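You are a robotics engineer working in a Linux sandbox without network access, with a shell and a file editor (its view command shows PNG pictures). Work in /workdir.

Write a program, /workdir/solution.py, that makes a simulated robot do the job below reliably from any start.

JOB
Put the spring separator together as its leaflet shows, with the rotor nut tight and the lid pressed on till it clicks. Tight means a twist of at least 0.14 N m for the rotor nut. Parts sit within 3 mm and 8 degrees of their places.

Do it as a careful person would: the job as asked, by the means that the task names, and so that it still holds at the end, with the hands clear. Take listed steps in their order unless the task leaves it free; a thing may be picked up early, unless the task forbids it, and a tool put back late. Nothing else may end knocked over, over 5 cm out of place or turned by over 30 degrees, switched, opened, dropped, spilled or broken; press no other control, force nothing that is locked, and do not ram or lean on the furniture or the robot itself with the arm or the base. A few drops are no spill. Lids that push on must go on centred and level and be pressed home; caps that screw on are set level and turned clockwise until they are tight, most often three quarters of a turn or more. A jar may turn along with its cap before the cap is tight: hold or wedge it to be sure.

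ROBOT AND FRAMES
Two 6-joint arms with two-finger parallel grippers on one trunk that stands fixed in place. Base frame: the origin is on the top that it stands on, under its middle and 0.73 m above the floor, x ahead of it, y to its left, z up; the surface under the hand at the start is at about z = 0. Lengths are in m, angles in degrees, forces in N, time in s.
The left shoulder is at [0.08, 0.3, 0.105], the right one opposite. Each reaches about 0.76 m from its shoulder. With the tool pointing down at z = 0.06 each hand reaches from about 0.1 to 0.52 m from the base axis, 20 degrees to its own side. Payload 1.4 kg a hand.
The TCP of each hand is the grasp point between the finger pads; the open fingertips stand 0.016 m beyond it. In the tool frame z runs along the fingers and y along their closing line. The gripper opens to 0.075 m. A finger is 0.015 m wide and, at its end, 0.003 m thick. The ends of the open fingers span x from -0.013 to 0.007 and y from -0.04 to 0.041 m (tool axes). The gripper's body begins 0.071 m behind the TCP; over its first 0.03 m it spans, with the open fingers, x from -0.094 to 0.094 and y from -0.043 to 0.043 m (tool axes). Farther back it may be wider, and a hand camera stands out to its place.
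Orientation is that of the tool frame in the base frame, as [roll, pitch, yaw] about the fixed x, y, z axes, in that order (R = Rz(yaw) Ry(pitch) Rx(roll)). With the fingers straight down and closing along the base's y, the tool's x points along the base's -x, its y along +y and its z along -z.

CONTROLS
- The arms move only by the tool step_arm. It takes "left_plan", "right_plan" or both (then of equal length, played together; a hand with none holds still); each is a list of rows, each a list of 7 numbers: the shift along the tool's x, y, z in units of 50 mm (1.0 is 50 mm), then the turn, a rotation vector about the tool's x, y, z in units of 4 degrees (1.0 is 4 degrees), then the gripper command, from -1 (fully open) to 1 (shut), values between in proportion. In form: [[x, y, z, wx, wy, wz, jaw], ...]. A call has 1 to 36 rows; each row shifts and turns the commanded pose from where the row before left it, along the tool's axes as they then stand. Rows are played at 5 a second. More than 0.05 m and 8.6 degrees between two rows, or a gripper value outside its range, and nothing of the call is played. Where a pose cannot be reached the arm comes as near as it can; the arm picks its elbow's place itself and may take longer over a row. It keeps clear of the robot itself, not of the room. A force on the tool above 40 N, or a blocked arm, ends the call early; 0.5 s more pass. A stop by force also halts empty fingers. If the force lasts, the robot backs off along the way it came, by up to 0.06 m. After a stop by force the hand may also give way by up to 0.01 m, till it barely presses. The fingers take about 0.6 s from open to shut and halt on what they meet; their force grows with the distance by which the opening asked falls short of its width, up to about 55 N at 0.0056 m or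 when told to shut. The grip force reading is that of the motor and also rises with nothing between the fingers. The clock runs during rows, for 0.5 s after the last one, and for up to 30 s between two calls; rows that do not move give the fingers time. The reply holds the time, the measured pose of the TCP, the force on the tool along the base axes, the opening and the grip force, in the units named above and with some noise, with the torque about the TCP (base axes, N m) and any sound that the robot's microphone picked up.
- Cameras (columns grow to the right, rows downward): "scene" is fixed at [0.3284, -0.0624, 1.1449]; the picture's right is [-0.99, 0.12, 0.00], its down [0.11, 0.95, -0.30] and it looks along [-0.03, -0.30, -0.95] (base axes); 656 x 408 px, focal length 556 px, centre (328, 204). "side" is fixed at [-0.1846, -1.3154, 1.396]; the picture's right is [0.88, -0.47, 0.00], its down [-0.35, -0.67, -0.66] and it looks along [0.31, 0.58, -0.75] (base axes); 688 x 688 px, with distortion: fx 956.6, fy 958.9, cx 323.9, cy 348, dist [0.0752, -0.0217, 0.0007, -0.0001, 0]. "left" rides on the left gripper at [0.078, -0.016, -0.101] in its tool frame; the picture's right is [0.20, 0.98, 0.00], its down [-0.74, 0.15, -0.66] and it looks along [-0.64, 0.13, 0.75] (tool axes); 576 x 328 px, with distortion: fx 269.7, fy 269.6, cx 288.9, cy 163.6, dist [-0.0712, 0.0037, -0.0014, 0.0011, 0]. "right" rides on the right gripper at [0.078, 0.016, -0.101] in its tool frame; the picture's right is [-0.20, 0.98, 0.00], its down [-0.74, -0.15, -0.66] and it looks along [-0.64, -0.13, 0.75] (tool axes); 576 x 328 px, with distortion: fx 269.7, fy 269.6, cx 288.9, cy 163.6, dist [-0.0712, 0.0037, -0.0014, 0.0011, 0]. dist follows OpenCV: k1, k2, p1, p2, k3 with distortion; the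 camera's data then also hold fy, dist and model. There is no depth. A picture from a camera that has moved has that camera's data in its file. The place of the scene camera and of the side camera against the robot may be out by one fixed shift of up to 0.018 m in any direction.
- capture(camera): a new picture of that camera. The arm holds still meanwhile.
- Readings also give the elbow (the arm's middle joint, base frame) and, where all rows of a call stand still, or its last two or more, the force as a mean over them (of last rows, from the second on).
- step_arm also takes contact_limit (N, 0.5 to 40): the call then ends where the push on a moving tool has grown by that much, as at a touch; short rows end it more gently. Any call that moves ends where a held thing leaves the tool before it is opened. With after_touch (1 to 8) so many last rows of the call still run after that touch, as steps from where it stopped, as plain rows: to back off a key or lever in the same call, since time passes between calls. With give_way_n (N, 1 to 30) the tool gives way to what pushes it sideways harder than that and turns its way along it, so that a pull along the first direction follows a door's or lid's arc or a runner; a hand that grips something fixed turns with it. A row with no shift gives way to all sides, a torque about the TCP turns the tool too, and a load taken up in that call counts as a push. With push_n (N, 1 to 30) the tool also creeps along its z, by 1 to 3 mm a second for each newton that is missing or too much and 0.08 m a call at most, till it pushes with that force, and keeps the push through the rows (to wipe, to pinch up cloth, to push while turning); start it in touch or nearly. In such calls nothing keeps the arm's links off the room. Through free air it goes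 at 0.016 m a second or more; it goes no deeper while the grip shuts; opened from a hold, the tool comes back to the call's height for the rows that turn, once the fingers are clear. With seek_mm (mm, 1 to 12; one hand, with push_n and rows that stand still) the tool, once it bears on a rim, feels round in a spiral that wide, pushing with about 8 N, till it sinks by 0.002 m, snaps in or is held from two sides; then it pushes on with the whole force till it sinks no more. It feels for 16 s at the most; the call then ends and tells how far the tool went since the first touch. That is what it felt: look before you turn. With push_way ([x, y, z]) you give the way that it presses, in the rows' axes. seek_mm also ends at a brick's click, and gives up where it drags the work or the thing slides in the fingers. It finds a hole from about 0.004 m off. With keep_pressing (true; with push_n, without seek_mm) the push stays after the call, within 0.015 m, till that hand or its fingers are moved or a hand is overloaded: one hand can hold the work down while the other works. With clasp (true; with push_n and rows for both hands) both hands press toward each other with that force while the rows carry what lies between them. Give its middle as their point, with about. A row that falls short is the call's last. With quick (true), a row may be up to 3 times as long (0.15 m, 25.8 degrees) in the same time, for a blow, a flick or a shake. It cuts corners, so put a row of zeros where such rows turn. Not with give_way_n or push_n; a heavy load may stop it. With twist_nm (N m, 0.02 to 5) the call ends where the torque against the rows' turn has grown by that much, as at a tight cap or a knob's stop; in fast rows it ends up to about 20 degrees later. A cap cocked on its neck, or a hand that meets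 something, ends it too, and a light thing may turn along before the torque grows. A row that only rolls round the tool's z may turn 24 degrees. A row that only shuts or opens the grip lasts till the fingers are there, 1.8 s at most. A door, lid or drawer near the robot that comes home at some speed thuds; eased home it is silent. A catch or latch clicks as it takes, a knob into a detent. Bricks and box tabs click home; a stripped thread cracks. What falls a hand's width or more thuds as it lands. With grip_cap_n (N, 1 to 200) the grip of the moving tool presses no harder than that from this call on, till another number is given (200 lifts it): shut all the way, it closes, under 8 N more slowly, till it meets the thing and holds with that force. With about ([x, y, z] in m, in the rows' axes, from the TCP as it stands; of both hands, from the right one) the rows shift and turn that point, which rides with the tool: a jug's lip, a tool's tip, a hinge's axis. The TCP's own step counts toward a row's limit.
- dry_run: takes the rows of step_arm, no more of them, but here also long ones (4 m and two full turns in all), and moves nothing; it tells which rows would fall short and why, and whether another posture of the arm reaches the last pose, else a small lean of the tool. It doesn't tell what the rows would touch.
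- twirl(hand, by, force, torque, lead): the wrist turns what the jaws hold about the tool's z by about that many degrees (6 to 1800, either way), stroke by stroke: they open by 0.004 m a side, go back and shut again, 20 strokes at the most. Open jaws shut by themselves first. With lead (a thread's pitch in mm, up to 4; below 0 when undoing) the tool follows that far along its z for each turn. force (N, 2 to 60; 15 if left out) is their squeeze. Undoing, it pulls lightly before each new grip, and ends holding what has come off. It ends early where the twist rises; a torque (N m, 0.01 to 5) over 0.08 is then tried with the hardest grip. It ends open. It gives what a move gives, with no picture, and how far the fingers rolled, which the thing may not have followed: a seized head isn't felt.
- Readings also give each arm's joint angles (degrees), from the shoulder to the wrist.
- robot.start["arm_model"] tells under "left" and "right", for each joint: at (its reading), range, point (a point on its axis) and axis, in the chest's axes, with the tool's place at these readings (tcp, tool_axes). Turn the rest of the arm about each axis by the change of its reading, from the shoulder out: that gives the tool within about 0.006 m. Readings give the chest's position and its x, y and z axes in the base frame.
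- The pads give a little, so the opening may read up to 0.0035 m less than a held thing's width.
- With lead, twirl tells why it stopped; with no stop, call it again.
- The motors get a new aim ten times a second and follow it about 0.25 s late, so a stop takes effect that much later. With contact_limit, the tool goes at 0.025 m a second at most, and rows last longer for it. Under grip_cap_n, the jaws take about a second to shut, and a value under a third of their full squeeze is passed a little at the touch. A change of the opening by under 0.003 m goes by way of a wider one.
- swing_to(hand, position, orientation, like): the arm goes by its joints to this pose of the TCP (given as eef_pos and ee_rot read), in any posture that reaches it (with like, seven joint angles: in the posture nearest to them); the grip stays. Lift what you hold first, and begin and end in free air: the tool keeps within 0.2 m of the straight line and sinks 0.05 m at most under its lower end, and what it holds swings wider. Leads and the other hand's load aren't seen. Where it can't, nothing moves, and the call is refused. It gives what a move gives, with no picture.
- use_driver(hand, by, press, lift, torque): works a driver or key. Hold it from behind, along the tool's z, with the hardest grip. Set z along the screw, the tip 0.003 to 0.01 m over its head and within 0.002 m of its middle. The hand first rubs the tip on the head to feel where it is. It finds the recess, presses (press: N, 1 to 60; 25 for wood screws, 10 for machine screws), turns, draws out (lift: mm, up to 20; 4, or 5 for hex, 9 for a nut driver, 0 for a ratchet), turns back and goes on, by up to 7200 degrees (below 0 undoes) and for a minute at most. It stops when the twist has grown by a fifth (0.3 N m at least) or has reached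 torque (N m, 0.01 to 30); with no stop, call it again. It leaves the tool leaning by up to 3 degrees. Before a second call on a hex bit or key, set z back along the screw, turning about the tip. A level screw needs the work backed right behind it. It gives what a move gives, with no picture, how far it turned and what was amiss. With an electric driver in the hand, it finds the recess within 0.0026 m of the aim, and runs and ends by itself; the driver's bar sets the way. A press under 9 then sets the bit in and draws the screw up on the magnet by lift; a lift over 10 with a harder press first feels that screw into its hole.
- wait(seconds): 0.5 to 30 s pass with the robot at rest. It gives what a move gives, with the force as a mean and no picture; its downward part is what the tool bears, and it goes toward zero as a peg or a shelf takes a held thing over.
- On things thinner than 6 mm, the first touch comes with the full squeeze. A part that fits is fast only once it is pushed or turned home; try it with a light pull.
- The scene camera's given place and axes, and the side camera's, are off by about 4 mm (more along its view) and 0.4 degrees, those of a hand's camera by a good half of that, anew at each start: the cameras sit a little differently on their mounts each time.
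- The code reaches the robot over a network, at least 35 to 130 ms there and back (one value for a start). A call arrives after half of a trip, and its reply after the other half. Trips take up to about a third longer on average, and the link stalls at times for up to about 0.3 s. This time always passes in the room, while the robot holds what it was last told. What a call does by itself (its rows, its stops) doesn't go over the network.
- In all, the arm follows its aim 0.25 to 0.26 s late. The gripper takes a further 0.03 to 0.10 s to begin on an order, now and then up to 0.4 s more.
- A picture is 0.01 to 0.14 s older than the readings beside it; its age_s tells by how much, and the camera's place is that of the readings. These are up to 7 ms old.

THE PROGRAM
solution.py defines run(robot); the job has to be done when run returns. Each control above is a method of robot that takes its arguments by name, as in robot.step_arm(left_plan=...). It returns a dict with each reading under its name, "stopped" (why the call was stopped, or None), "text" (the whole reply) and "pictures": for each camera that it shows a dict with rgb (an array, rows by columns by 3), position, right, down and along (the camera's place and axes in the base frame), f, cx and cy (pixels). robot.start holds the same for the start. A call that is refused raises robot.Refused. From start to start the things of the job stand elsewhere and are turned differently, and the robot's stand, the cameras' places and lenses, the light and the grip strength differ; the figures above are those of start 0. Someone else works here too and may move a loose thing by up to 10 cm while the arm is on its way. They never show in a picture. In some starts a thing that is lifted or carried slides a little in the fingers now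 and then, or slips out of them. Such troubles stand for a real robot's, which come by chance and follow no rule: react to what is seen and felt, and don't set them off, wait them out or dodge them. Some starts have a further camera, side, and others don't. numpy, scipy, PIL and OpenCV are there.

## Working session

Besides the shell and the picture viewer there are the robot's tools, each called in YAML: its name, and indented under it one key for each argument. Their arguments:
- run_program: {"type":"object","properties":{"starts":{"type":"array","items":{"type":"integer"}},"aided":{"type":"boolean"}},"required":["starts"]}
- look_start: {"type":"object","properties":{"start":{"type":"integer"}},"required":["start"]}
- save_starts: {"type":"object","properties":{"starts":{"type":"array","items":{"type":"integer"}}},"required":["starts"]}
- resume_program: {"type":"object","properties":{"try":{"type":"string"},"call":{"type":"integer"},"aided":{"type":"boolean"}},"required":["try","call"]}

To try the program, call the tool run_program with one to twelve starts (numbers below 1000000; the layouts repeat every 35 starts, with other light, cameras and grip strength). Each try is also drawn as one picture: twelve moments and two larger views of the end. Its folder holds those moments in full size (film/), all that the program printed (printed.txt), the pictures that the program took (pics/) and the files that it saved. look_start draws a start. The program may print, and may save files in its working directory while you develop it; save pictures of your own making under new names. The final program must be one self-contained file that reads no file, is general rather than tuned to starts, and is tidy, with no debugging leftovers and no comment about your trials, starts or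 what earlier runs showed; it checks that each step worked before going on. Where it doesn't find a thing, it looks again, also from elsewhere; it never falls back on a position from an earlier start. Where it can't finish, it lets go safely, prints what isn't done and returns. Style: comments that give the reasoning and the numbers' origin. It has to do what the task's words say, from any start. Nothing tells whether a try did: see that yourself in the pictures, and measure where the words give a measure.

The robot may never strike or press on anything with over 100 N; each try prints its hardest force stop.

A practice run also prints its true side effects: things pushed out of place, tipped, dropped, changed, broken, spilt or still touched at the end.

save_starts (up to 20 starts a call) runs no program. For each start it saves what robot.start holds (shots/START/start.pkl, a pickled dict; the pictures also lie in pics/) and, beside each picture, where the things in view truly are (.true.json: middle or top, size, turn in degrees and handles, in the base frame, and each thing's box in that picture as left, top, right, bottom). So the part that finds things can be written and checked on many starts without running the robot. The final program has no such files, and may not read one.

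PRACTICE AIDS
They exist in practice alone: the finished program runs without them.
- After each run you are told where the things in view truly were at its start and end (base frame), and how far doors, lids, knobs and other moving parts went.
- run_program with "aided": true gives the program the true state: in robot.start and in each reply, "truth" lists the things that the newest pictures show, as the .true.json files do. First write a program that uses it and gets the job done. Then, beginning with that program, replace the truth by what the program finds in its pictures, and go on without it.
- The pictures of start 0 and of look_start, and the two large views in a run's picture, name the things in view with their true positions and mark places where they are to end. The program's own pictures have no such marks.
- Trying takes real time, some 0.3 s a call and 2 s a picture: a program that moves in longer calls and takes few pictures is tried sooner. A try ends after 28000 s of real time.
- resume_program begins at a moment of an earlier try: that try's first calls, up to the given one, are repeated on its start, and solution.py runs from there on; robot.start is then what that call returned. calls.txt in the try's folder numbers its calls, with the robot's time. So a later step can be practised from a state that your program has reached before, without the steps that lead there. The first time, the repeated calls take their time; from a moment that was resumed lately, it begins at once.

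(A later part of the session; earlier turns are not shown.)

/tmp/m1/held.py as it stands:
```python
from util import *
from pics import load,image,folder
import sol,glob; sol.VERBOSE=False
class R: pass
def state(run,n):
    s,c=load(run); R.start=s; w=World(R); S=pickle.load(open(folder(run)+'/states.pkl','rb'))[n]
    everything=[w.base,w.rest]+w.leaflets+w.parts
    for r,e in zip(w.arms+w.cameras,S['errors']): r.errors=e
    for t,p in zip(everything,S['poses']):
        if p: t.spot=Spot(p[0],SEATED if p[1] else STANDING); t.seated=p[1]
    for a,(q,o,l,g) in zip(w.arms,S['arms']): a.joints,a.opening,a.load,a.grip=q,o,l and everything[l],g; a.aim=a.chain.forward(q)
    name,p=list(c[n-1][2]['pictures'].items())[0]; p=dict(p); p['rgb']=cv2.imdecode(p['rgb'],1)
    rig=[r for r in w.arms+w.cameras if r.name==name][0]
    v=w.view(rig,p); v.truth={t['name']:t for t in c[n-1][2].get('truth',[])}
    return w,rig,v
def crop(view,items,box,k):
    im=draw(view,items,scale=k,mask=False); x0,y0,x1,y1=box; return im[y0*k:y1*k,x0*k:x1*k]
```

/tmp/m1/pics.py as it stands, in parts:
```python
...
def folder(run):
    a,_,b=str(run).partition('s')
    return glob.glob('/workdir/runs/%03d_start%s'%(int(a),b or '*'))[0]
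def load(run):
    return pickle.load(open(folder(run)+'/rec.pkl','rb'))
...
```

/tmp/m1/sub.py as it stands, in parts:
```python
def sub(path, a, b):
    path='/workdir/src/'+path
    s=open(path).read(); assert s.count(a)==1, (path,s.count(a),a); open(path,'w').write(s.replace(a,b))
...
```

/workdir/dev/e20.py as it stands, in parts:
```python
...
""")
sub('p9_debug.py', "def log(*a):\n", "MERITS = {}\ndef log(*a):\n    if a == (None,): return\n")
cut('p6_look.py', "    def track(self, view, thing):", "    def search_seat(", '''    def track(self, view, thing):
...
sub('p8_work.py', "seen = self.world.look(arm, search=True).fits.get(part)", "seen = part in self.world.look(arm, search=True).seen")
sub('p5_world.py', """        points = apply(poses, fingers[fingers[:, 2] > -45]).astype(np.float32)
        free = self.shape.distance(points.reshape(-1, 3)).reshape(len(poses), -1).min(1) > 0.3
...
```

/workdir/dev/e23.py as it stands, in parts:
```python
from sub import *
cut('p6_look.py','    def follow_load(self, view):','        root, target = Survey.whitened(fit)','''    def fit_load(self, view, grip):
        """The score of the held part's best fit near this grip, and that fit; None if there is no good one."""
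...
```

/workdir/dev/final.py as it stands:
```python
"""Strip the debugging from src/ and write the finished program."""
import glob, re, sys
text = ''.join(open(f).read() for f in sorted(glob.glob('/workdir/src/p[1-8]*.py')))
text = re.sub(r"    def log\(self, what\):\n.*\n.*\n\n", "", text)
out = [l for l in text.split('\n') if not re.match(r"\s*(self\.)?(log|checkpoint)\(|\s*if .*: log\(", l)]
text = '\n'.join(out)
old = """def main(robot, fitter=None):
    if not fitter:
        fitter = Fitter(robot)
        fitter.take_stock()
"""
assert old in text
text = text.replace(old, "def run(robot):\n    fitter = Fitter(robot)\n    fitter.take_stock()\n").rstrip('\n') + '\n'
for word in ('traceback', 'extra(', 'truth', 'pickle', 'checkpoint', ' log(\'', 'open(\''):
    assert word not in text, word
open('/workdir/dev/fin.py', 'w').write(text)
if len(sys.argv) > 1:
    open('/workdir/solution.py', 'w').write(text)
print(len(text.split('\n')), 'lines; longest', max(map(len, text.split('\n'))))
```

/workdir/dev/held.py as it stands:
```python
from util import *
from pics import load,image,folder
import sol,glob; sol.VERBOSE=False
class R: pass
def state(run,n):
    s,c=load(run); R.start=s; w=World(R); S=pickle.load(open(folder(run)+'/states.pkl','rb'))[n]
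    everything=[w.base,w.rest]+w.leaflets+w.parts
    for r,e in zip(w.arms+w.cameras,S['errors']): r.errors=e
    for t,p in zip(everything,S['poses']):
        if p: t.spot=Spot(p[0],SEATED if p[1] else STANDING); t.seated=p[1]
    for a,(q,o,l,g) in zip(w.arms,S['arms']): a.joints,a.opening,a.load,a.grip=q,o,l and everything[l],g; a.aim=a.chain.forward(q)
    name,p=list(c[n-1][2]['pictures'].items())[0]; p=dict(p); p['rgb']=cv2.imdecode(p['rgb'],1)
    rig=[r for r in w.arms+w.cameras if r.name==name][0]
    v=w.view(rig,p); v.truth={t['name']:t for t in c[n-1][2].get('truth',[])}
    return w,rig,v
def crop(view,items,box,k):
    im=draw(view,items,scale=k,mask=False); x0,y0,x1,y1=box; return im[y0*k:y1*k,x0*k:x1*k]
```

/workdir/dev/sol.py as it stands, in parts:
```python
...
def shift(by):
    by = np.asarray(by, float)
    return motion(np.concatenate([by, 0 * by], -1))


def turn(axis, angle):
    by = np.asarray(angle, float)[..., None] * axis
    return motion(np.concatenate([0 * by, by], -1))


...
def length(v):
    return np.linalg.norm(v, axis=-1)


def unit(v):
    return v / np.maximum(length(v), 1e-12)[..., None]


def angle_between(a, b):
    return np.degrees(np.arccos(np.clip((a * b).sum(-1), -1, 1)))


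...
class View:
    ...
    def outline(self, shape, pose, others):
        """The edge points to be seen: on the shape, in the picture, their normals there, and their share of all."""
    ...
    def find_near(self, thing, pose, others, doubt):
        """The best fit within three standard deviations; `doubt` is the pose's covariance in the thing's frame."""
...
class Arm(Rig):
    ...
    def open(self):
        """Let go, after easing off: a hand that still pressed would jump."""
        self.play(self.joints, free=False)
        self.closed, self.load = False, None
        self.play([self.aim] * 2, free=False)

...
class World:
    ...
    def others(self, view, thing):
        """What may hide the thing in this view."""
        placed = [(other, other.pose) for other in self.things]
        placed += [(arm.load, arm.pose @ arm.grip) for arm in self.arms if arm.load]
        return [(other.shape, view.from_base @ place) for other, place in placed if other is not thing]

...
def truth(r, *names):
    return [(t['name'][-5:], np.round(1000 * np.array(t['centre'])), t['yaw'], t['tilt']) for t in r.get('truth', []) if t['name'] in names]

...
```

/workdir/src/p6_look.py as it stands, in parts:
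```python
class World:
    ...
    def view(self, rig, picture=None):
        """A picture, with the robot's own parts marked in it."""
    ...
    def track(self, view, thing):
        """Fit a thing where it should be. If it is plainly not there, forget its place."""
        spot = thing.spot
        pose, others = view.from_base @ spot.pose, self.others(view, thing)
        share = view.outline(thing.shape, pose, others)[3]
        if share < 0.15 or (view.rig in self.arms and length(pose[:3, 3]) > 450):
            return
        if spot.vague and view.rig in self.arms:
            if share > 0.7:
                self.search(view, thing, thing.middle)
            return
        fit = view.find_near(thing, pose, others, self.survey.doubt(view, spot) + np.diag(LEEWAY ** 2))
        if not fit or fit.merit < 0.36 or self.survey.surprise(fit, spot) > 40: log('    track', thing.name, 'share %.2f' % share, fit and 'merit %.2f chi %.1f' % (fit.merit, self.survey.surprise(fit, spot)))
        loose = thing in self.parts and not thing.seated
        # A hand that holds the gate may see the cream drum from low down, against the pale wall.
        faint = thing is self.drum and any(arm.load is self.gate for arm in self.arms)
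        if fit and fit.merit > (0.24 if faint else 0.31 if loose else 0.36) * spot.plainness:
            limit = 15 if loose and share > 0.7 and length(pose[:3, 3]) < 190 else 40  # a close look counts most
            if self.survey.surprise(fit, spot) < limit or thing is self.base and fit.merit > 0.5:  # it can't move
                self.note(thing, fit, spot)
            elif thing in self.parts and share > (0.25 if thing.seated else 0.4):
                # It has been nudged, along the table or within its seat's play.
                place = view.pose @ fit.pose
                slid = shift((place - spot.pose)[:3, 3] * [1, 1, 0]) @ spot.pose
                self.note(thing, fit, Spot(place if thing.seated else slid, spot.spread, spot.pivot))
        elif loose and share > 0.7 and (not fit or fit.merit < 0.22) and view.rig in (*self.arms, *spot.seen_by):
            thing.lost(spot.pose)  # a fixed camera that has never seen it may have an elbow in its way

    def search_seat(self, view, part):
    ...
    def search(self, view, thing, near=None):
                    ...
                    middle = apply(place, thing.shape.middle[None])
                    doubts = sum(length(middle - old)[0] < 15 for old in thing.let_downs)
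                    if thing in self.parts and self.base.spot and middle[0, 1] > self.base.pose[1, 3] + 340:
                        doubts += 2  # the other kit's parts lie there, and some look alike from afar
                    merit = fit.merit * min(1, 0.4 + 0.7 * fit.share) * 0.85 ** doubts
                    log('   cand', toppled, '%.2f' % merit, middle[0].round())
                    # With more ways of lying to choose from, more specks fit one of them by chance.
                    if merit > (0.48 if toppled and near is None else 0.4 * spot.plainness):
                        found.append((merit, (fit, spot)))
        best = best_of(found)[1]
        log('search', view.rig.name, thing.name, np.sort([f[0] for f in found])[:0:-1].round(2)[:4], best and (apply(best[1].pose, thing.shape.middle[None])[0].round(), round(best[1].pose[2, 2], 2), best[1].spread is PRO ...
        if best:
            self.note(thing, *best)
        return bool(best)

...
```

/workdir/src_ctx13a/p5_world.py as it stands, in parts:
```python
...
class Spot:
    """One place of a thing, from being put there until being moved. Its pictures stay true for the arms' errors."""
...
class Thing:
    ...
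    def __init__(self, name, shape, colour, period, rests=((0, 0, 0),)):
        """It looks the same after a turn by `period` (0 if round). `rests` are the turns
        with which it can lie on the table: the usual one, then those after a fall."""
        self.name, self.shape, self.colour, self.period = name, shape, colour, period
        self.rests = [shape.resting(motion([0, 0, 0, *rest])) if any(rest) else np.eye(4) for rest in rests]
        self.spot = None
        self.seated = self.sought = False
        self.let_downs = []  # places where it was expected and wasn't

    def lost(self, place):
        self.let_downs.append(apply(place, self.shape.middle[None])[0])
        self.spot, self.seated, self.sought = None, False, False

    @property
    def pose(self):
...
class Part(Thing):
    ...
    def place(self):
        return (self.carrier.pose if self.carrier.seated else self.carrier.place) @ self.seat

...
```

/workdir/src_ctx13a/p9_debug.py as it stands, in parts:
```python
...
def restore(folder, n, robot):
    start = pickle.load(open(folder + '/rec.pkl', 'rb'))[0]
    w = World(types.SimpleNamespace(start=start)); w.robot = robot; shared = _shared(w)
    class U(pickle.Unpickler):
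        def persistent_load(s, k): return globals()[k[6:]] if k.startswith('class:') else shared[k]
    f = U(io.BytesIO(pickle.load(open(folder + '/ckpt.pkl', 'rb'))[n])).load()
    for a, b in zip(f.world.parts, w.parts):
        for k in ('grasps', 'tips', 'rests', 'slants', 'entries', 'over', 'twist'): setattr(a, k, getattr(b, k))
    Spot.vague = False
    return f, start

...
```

View /tmp/a.png

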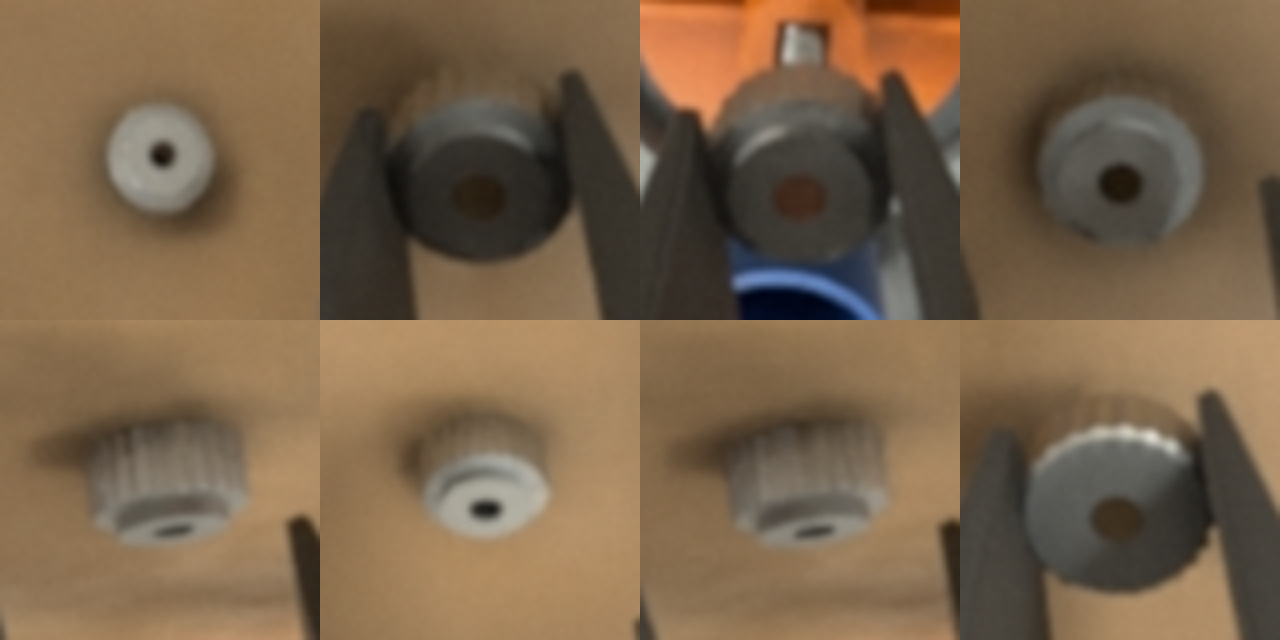

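```bash
cd /workdir/dev; export OMP_NUM_THREADS=1 OPENBLAS_NUM_THREADS=1; cat > t75.py <<'EOF'
from held import *
import os
rng=np.random.default_rng(0)
rows=[]
for key in ['38s156','36s142','37s142','38s155','35s149','35s140','38s160']:
    s,c=load(key); S=pickle.load(open(folder(key)+'/states.pkl','rb'))
    for n in sorted(S):
        if n==0 or n>len(c) or c[n-1][0]!='capture' or c[n-1][1]['camera'] not in('right','left'): continue
        p=S[n]['poses'][6]
        if not p or p[1]: continue
        w,rig,v=state(key,n); t=w.nut
        pose=v.from_base@t.pose; others=w.others(v,t)
        share=v.outline(t.shape,pose,others)[3]
        if share<0.7 or length(pose[:3,3])>200: continue
        tr=v.truth.get('rotor nut')
        if not tr or length((1000*np.array(tr['centre'])-t.middle)[:2])>25: continue
        el=90-angle_between(unit(v.pose[:3,3]-t.middle),Z)
        D=np.diag(np.array([1.5,1.5,1.2,1.5,1.5,2])**2)
        f=v.find_near(t,pose,others,D)
        ab=[]
        for a in range(0,360,60):
            P=v.from_base@shift(turn(Z,a)[:3,0]*45)@t.pose
            if v.outline(t.shape,P,others)[3]>0.7:
                g=v.find_near(t,P,others,D); ab.append(round(float(g.merit),2) if g else 0)
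        print(key,n,'el %.0f d %.0f'%(el,length(pose[:3,3])),'up %.1f'%t.pose[2,2],tr['tilt'],'merit %.2f'%(f.merit if f else 0),'absent',ab,flush=True)
EOF
python3 t75.py 2>&1 | cut -c1-160
```

```text
38s156 82 el 68 d 176 up 1.0 0 merit 0.29 absent [0.0, 0.0, 0.0, 0.0]
38s156 86 el 68 d 177 up 1.0 0 merit 0.33 absent [0.0, 0.0, 0.0, 0.0]
38s156 106 el 68 d 176 up 1.0 180 merit 0.32 absent [0.0, 0.0, 0.0, 0.0]
38s156 136 el 67 d 159 up -1.0 180 merit 0.33 absent [0.0, 0.01, 0.0, 0.0]
38s156 138 el 16 d 169 up -1.0 180 merit 0.22 absent [0.01, 0.05, 0.0, 0.0, 0.02]
38s156 142 el 17 d 168 up -1.0 180 merit 0.21 absent [0.01, 0.02, 0.0, 0.0, 0.02]
38s156 150 el 68 d 173 up 1.0 180 merit 0.34 absent [0.0, 0.0, 0.0, 0.0]
38s156 202 el 85 d 171 up 0.0 90 merit 0.34 absent [0.0, 0.0, 0.0, 0.0]
38s156 204 el 85 d 166 up 0.0 90 merit 0.32 absent [0.0, 0.0, 0.0, 0.0]
38s156 217 el 24 d 166 up 1.0 0 merit 0.43 absent [0.0, 0.01, 0.0, 0.0, 0.01]
38s156 220 el 68 d 174 up 1.0 0 merit 0.46 absent [0.0, 0.0, 0.0, 0.0]
36s142 108 el 45 d 174 up 1.0 180 merit 0.41 absent [0.0, 0.0, 0.01, 0.0, 0.0]
36s142 141 el 82 d 175 up 0.0 90 merit 0.37 absent [0.0, 0.0, 0.0, 0.01]
36s142 143 el 79 d 168 up 0.0 90 merit 0.30 absent [0.0, 0.01, 0.0, 0.0]
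36s142 147 el 80 d 168 up 0.0 90 merit 0.39 absent [0.0, 0.01, 0.0, 0.0]
36s142 162 el 14 d 166 up 1.0 0 merit 0.31 absent [0.05, 0.06, 0.01, 0.05, 0.02, 0.04]
36s142 166 el 46 d 176 up 1.0 0 merit 0.56 absent [0.01, 0.0, 0.01, 0.0, 0.0]
37s142 386 el 45 d 176 up 1.0 180 merit 0.33 absent [0.09, 0.05, 0.08, 0.05, 0.02]
37s142 402 el 64 d 162 up -1.0 180 merit 0.34 absent [0.0, 0.02, 0.01, 0.0]
37s142 404 el 17 d 171 up -1.0 180 merit 0.30 absent [0.12, 0.04, 0.0, 0.06, 0.01, 0.04]
37s142 423 el 82 d 175 up 0.0 90 merit 0.40 absent [0.0, 0.0, 0.0, 0.01]
37s142 425 el 80 d 167 up 0.0 90 merit 0.33 absent [0.0, 0.01, 0.0, 0.0]
37s142 438 el 15 d 167 up 1.0 0 merit 0.26 absent [0.07, 0.04, 0.0, 0.05, 0.01, 0.05]
37s142 444 el 46 d 176 up 1.0 0 merit 0.49 absent [0.02, 0.0, 0.0, 0.0, 0.0]
38s155 89 el 17 d 172 up 1.0 0 merit 0.34 absent [0.1, 0.05, 0.06, 0.04, 0.12, 0.11]
38s155 105 el 17 d 174 up 1.0 0 merit 0.40 absent [0.09, 0.01, 0.02, 0.03, 0.06, 0.04]
38s155 111 el 46 d 176 up 1.0 0 merit 0.57 absent [0.03, 0.0, 0.0, 0.0, 0.0]
35s140 85 el 54 d 176 up 1.0 0 merit 0.52 absent [0.01, 0.01, 0.01, 0.0]
38s160 102 el 69 d 172 up 1.0 0 merit 0.57 absent [0.02, 0.0, 0.0]
```

```bash
cd /workdir/dev; export OMP_NUM_THREADS=1 OPENBLAS_NUM_THREADS=1; cat > e24.py <<'EOF'
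from sub import *
sub('p6_look.py','''        loose = thing in self.parts and not thing.seated
        # A hand that holds the gate may see the cream drum from low down, against the pale wall.
        faint = thing is self.drum and any(arm.load is self.gate for arm in self.arms)
''','''        loose, close = thing in self.parts and not thing.seated, length(pose[:3, 3]) < 190
        # A hand that holds the gate may see the cream drum from low down, against the pale wall.
        # And from close by, the nut mirrors the hand or the table rather than show its own colour.
        faint = thing is self.drum and any(arm.load is self.gate for arm in self.arms)
        plainness = 0.7 if faint or thing is self.nut and loose and close else spot.plainness
''')
sub('p6_look.py','''fit.merit > (0.24 if faint else 0.31 if loose else 0.36) * spot.plainness:''','''fit.merit > (0.31 if loose else 0.36) * plainness:''')
sub('p6_look.py','''limit = 15 if loose and share > 0.7 and length(pose[:3, 3]) < 190 else 40''','''limit = 15 if loose and share > 0.7 and close else 40''')
sub('p6_look.py','''        elif loose and share > 0.7 and (not fit or fit.merit < 0.22) and view.rig in (*self.arms, *spot.seen_by):
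            thing.lost(spot.pose)  # a fixed camera that has never seen it may have an elbow in its way
''','''        elif loose and share > 0.7 and (not fit or fit.merit < 0.22 * plainness):
            if view.rig in (*self.arms, *spot.seen_by):  # a fixed camera that never saw it may have an elbow in its way
                thing.lost(spot.pose)
''')
sub('p6_look.py','''                        found.append((merit, (fit, spot)))
''','''                        # The nut looks much the same upside down, so the way up that it last had goes first.
                        turned_over = thing is self.nut and lies[2, 2] * thing.way_up < -0.5
                        found.append((merit * (0.8 if turned_over else 1), (fit, spot)))
''')
sub('p5_world.py','''        self.let_downs = []  # places where it was expected and wasn't

    def lost(self, place):
''','''        self.let_downs = []  # places where it was expected and wasn't
        self.way_up = 1      # and how it stood there: from 1 for upright to -1 for upside down

    def lost(self, place):
        if not (self.spot and self.spot.vague):
            self.way_up = place[2, 2]
''')
sub('p9_debug.py','''    Spot.vague = False
''','''    Spot.vague = False; Thing.way_up = 1
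''')
EOF
grep -n "fit.merit < 0.22" -B3 -A4 ../src/p6_look.py | cut -c1-170; python3 e24.py; ./build.sh; python3 final.py; sed -n 104,138p ../src/p6_look.py | cut -c1-150
```

```text
129-                place = view.pose @ fit.pose
130-                slid = shift((place - spot.pose)[:3, 3] * [1, 1, 0]) @ spot.pose
131-                self.note(thing, fit, Spot(place if thing.seated else slid, spot.spread, spot.pivot))
132:        elif loose and share > 0.7 and (not fit or fit.merit < 0.22) and view.rig in (*self.arms, *spot.seen_by):
133-            thing.lost(spot.pose)  # a fixed camera that has never seen it may have an elbow in its way
134-
135-    def search_seat(self, view, part):
136-        """Look for a part at its seat, however it lies there; tells whether it was seen."""
2296 lines; longest 120
        spot.seen_by.add(fit.view.rig)
        self.survey.add(fit, spot)

    def track(self, view, thing):
        """Fit a thing where it should be. If it is plainly not there, forget its place."""
        spot = thing.spot
        pose, others = view.from_base @ spot.pose, self.others(view, thing)
        share = view.outline(thing.shape, pose, others)[3]
        if share < 0.15 or (view.rig in self.arms and length(pose[:3, 3]) > 450):
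            return
        if spot.vague and view.rig in self.arms:
            if share > 0.7:
                self.search(view, thing, thing.middle)
            return
        fit = view.find_near(thing, pose, others, self.survey.doubt(view, spot) + np.diag(LEEWAY ** 2))
        if not fit or fit.merit < 0.36 or self.survey.surprise(fit, spot) > 40: log('    track', thing.name, 'share %.2f' % share, fit and 'merit %.2f
        loose, close = thing in self.parts and not thing.seated, length(pose[:3, 3]) < 190
        # A hand that holds the gate may see the cream drum from low down, against the pale wall.
        # And from close by, the nut mirrors the hand or the table rather than show its own colour.
        faint = thing is self.drum and any(arm.load is self.gate for arm in self.arms)
        plainness = 0.7 if faint or thing is self.nut and loose and close else spot.plainness
        if fit and fit.merit > (0.31 if loose else 0.36) * plainness:
            limit = 15 if loose and share > 0.7 and close else 40  # a close look counts most
            if self.survey.surprise(fit, spot) < limit or thing is self.base and fit.merit > 0.5:  # it can't move
                self.note(thing, fit, spot)
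            elif thing in self.parts and share > (0.25 if thing.seated else 0.4):
                # It has been nudged, along the table or within its seat's play.
                place = view.pose @ fit.pose
                slid = shift((place - spot.pose)[:3, 3] * [1, 1, 0]) @ spot.pose
                self.note(thing, fit, Spot(place if thing.seated else slid, spot.spread, spot.pivot))
        elif loose and share > 0.7 and (not fit or fit.merit < 0.22 * plainness):
            if view.rig in (*self.arms, *spot.seen_by):  # a fixed camera that never saw it may have an elbow in its way
                thing.lost(spot.pose)

    def search_seat(self, view, part):
```

```bash
cd /workdir/dev; export OMP_NUM_THREADS=1 OPENBLAS_NUM_THREADS=1; cat > t76.py <<'EOF'
from held import *
for key,ns in (('38s156',(82,136,138,202,217,220,140,206)),('36s142',(141,147,162,166,145,164)),('38s155',(89,111))):
    for n in ns:
        try: w,rig,v=state(key,n)
        except KeyError: continue
        t=w.nut
        if not t.spot: continue
        others=w.others(v,t); D=np.diag(np.array([1.5,1.5,1.2,1.5,1.5,2])**2)
        f=v.find_near(t,v.from_base@t.pose,others,D); out=[]
        rests=[t.rests[0]] if abs(t.pose[2,2])<0.5 else [turn(Z,a)@t.rests[1] for a in range(0,360,60)]
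        for r in rests:
            g=v.find_near(t,v.from_base@shift(t.middle*[1,1,0])@r,others,D); out.append(round(float(g.merit),2) if g else 0)
        print(key,n,'d %.0f'%length(v.pose[:3,3]-t.middle),'up %.0f'%t.pose[2,2],'merit %.2f'%(f.merit if f else 0),'wrong rest',out,flush=True)
EOF
python3 t76.py 2>&1 | cut -c1-160
```

```text
38s156 82 d 170 up 1 merit 0.29 wrong rest [0.15, 0.05, 0.17, 0.16, 0.05, 0.16]
38s156 136 d 166 up -1 merit 0.33 wrong rest [0.14, 0.1, 0.17, 0.11, 0.09, 0.14]
38s156 138 d 171 up -1 merit 0.22 wrong rest [0.05, 0.07, 0.08, 0.05, 0.07, 0.1]
38s156 202 d 171 up 0 merit 0.34 wrong rest [0.21]
38s156 217 d 163 up 1 merit 0.43 wrong rest [0.12, 0.04, 0.12, 0.11, 0.06, 0.09]
38s156 220 d 167 up 1 merit 0.46 wrong rest [0.09, 0.09, 0.17, 0.1, 0.11, 0.14]
38s156 140 d 220 up -1 merit 0.39 wrong rest [0.11, 0.14, 0.17, 0.12, 0.18, 0.12]
36s142 141 d 175 up 0 merit 0.37 wrong rest [0.24]
36s142 147 d 169 up 0 merit 0.39 wrong rest [0.16]
36s142 162 d 164 up 1 merit 0.31 wrong rest [0.09, 0.08, 0.06, 0.08, 0.08, 0.07]
36s142 166 d 171 up 1 merit 0.56 wrong rest [0.19, 0.13, 0.13, 0.22, 0.18, 0.1]
36s142 145 d 218 up 0 merit 0.43 wrong rest [0.21]
36s142 164 d 221 up 1 merit 0.53 wrong rest [0.13, 0.08, 0.16, 0.15, 0.08, 0.15]
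38s155 89 d 170 up 1 merit 0.34 wrong rest [0.09, 0.09, 0.11, 0.09, 0.1, 0.12]
38s155 111 d 171 up 1 merit 0.57 wrong rest [0.12, 0.18, 0.15, 0.12, 0.23, 0.16]
```

```bash
cd /workdir/dev; export OMP_NUM_THREADS=1 OPENBLAS_NUM_THREADS=1; cat > e25.py <<'EOF'
from sub import *
sub('p6_look.py','''        # And from close by, the nut mirrors the hand or the table rather than show its own colour.
''','')
sub('p6_look.py','''        plainness = 0.7 if faint or thing is self.nut and loose and close else spot.plainness
''','''        # From close by, the nut mirrors the hand or the table and may fit by only 0.2; bare table fits by 0.1.
        gone = not fit or fit.merit < (0.15 if thing is self.nut and close else 0.22)
''')
sub('p6_look.py','''fit.merit > (0.31 if loose else 0.36) * plainness:''','''fit.merit > (0.24 if faint else 0.31 if loose else 0.36) * spot.plainness:''')
sub('p6_look.py','''        elif loose and share > 0.7 and (not fit or fit.merit < 0.22 * plainness):
            if view.rig in (*self.arms, *spot.seen_by):  # a fixed camera that never saw it may have an elbow in its way
                thing.lost(spot.pose)
''','''        elif loose and gone and share > 0.7 and view.rig in (*self.arms, *spot.seen_by):
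            thing.lost(spot.pose)  # a fixed camera that has never seen it may have an elbow in its way
''')
EOF
python3 e25.py; ./build.sh; python3 final.py; grep -n "ERRAND\|SETBACK\|^verify\|^released\|REPLY\|^square\|^seated" ../runs/038_start154/log.txt | cut -c1-150 | sed -n 14,40p;  grep -n "ERRAND\|SETBACK\|^search" ../runs/038_start159/log.txt | grep -v "None$" | cut -c1-150 | sed -n 12,40p; grep -l CRASH ../runs/03[5-8]*/log.txt
```

```text
2295 lines; longest 120
299:ERRAND right chute gate seat w 21.6 gap 37.6 down 0.87 cam 151 t 406.2
317:SETBACK the chute gate is not where it was 
331:ERRAND right chute gate seat w 21.6 gap 37.6 down 0.87 cam 151 t 428.9
340:ERRAND right chute gate seat w 21.6 gap 37.6 down 0.87 cam 151 t 442.1
400:seated chute gate [-1.13  0.21  6.49  0.33  0.75  0.23]
405:released chute gate [-1.19  0.66 -0.47  2.03 -4.63 -0.58]
409:verify chute gate True [-0.7   0.69 -1.27  2.32 -9.31 -0.16]
411:square [-0.7   0.69 -1.27  2.32 -9.31 -0.16] (27.2, np.float64(-0.9335804264972019))
419:verify chute gate True [ 0.18  0.03 -0.13 -2.02  1.29  0.16]
421:ERRAND right lid seat w 32 gap 48 down 0.97 cam 106 t 504.4
444:REPLY None {'heard': 'snap'} open 30.900000000000002
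446:seated lid [-0.94 -0.19 -1.87 -0.05  0.24 -0.1 ]
449:released lid [ 0.11  0.45  0.13  0.02  0.06 -0.  ]
451:ERRAND right hopper seat w 56 gap 72 down 0.92 cam 108 t 534.7
477:seated hopper [-0.51 -0.22 -0.26 -0.03  0.14 -0.05]
480:released hopper [-0.34 -0.18 -0.24  0.22  0.18  0.  ]
490:verify chute gate True [-0.5  -0.99 -0.63 -5.87  2.14  0.97]
494:verify chute gate True [-0.56 -1.03 -0.65 -5.9   2.33  1.09]
499:verify chute gate True [-0.55 -1.13 -0.55 -5.84  2.34  1.1 ]
500:SETBACK the chute gate is not in its seat 
502:square [-0.55 -1.13 -0.55 -5.84  2.34  1.1 ] (27.2, np.float64(-0.9335804264972019))
510:verify chute gate True [-0.1  -0.18 -0.49  1.56 -0.6   0.07]
520:verify chute gate True [-0.4  -0.02 -1.25 -0.08 -2.13 -1.29]
86:ERRAND right catch cup seat w 55 gap 71 down 1.00 cam 155 t 55.2
113:ERRAND right rotor seat w 20 gap 36 down 0.92 cam 88 t 89.4
118:ERRAND right rotor seat w 20 gap 36 down 0.92 cam 88 t 99.9
151:ERRAND right rotor nut seat w 24.2 gap 40.2 down 0.99 cam 126 t 135.0
171:SETBACK the rotor nut is not where it was 
222:search seat rotor nut merit 0.12 share 1.00
275:search seat rotor nut merit 0.15 share 0.97
413:SETBACK the rotor nut is nowhere to be seen 
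469:search seat rotor nut merit 0.15 share 1.00
519:search seat rotor nut merit 0.19 share 0.96
652:SETBACK the rotor nut is nowhere to be seen 
706:search seat rotor nut merit 0.11 share 1.00
754:search seat rotor nut merit 0.18 share 0.96
862:search right rotor nut [0.4] (array([517.,  91.,   7.]), np.float64(1.0), False)
866:SETBACK there is no way to grasp the rotor nut 
922:search seat rotor nut merit 0.17 share 1.00
974:search seat rotor nut merit 0.14 share 0.97
1083:search right rotor nut [0.58] (array([ 559., -312.,   12.]), np.float64(0.0), True)
1090:SETBACK there is no way to grasp the rotor nut 
1145:search seat rotor nut merit 0.19 share 0.99
1197:search seat rotor nut merit 0.16 share 0.96
1335:SETBACK the rotor nut is nowhere to be seen 
1389:search seat rotor nut merit 0.13 share 1.00
1441:search seat rotor nut merit 0.17 share 0.97
1579:SETBACK the rotor nut is nowhere to be seen 
1637:search seat rotor nut merit 0.16 share 1.00
1687:search seat rotor nut merit 0.18 share 0.98
1831:SETBACK the rotor nut is nowhere to be seen 
1870:search side rotor nut [0.55] (array([ 394., -184.,   19.]), np.float64(0.0), True)
```

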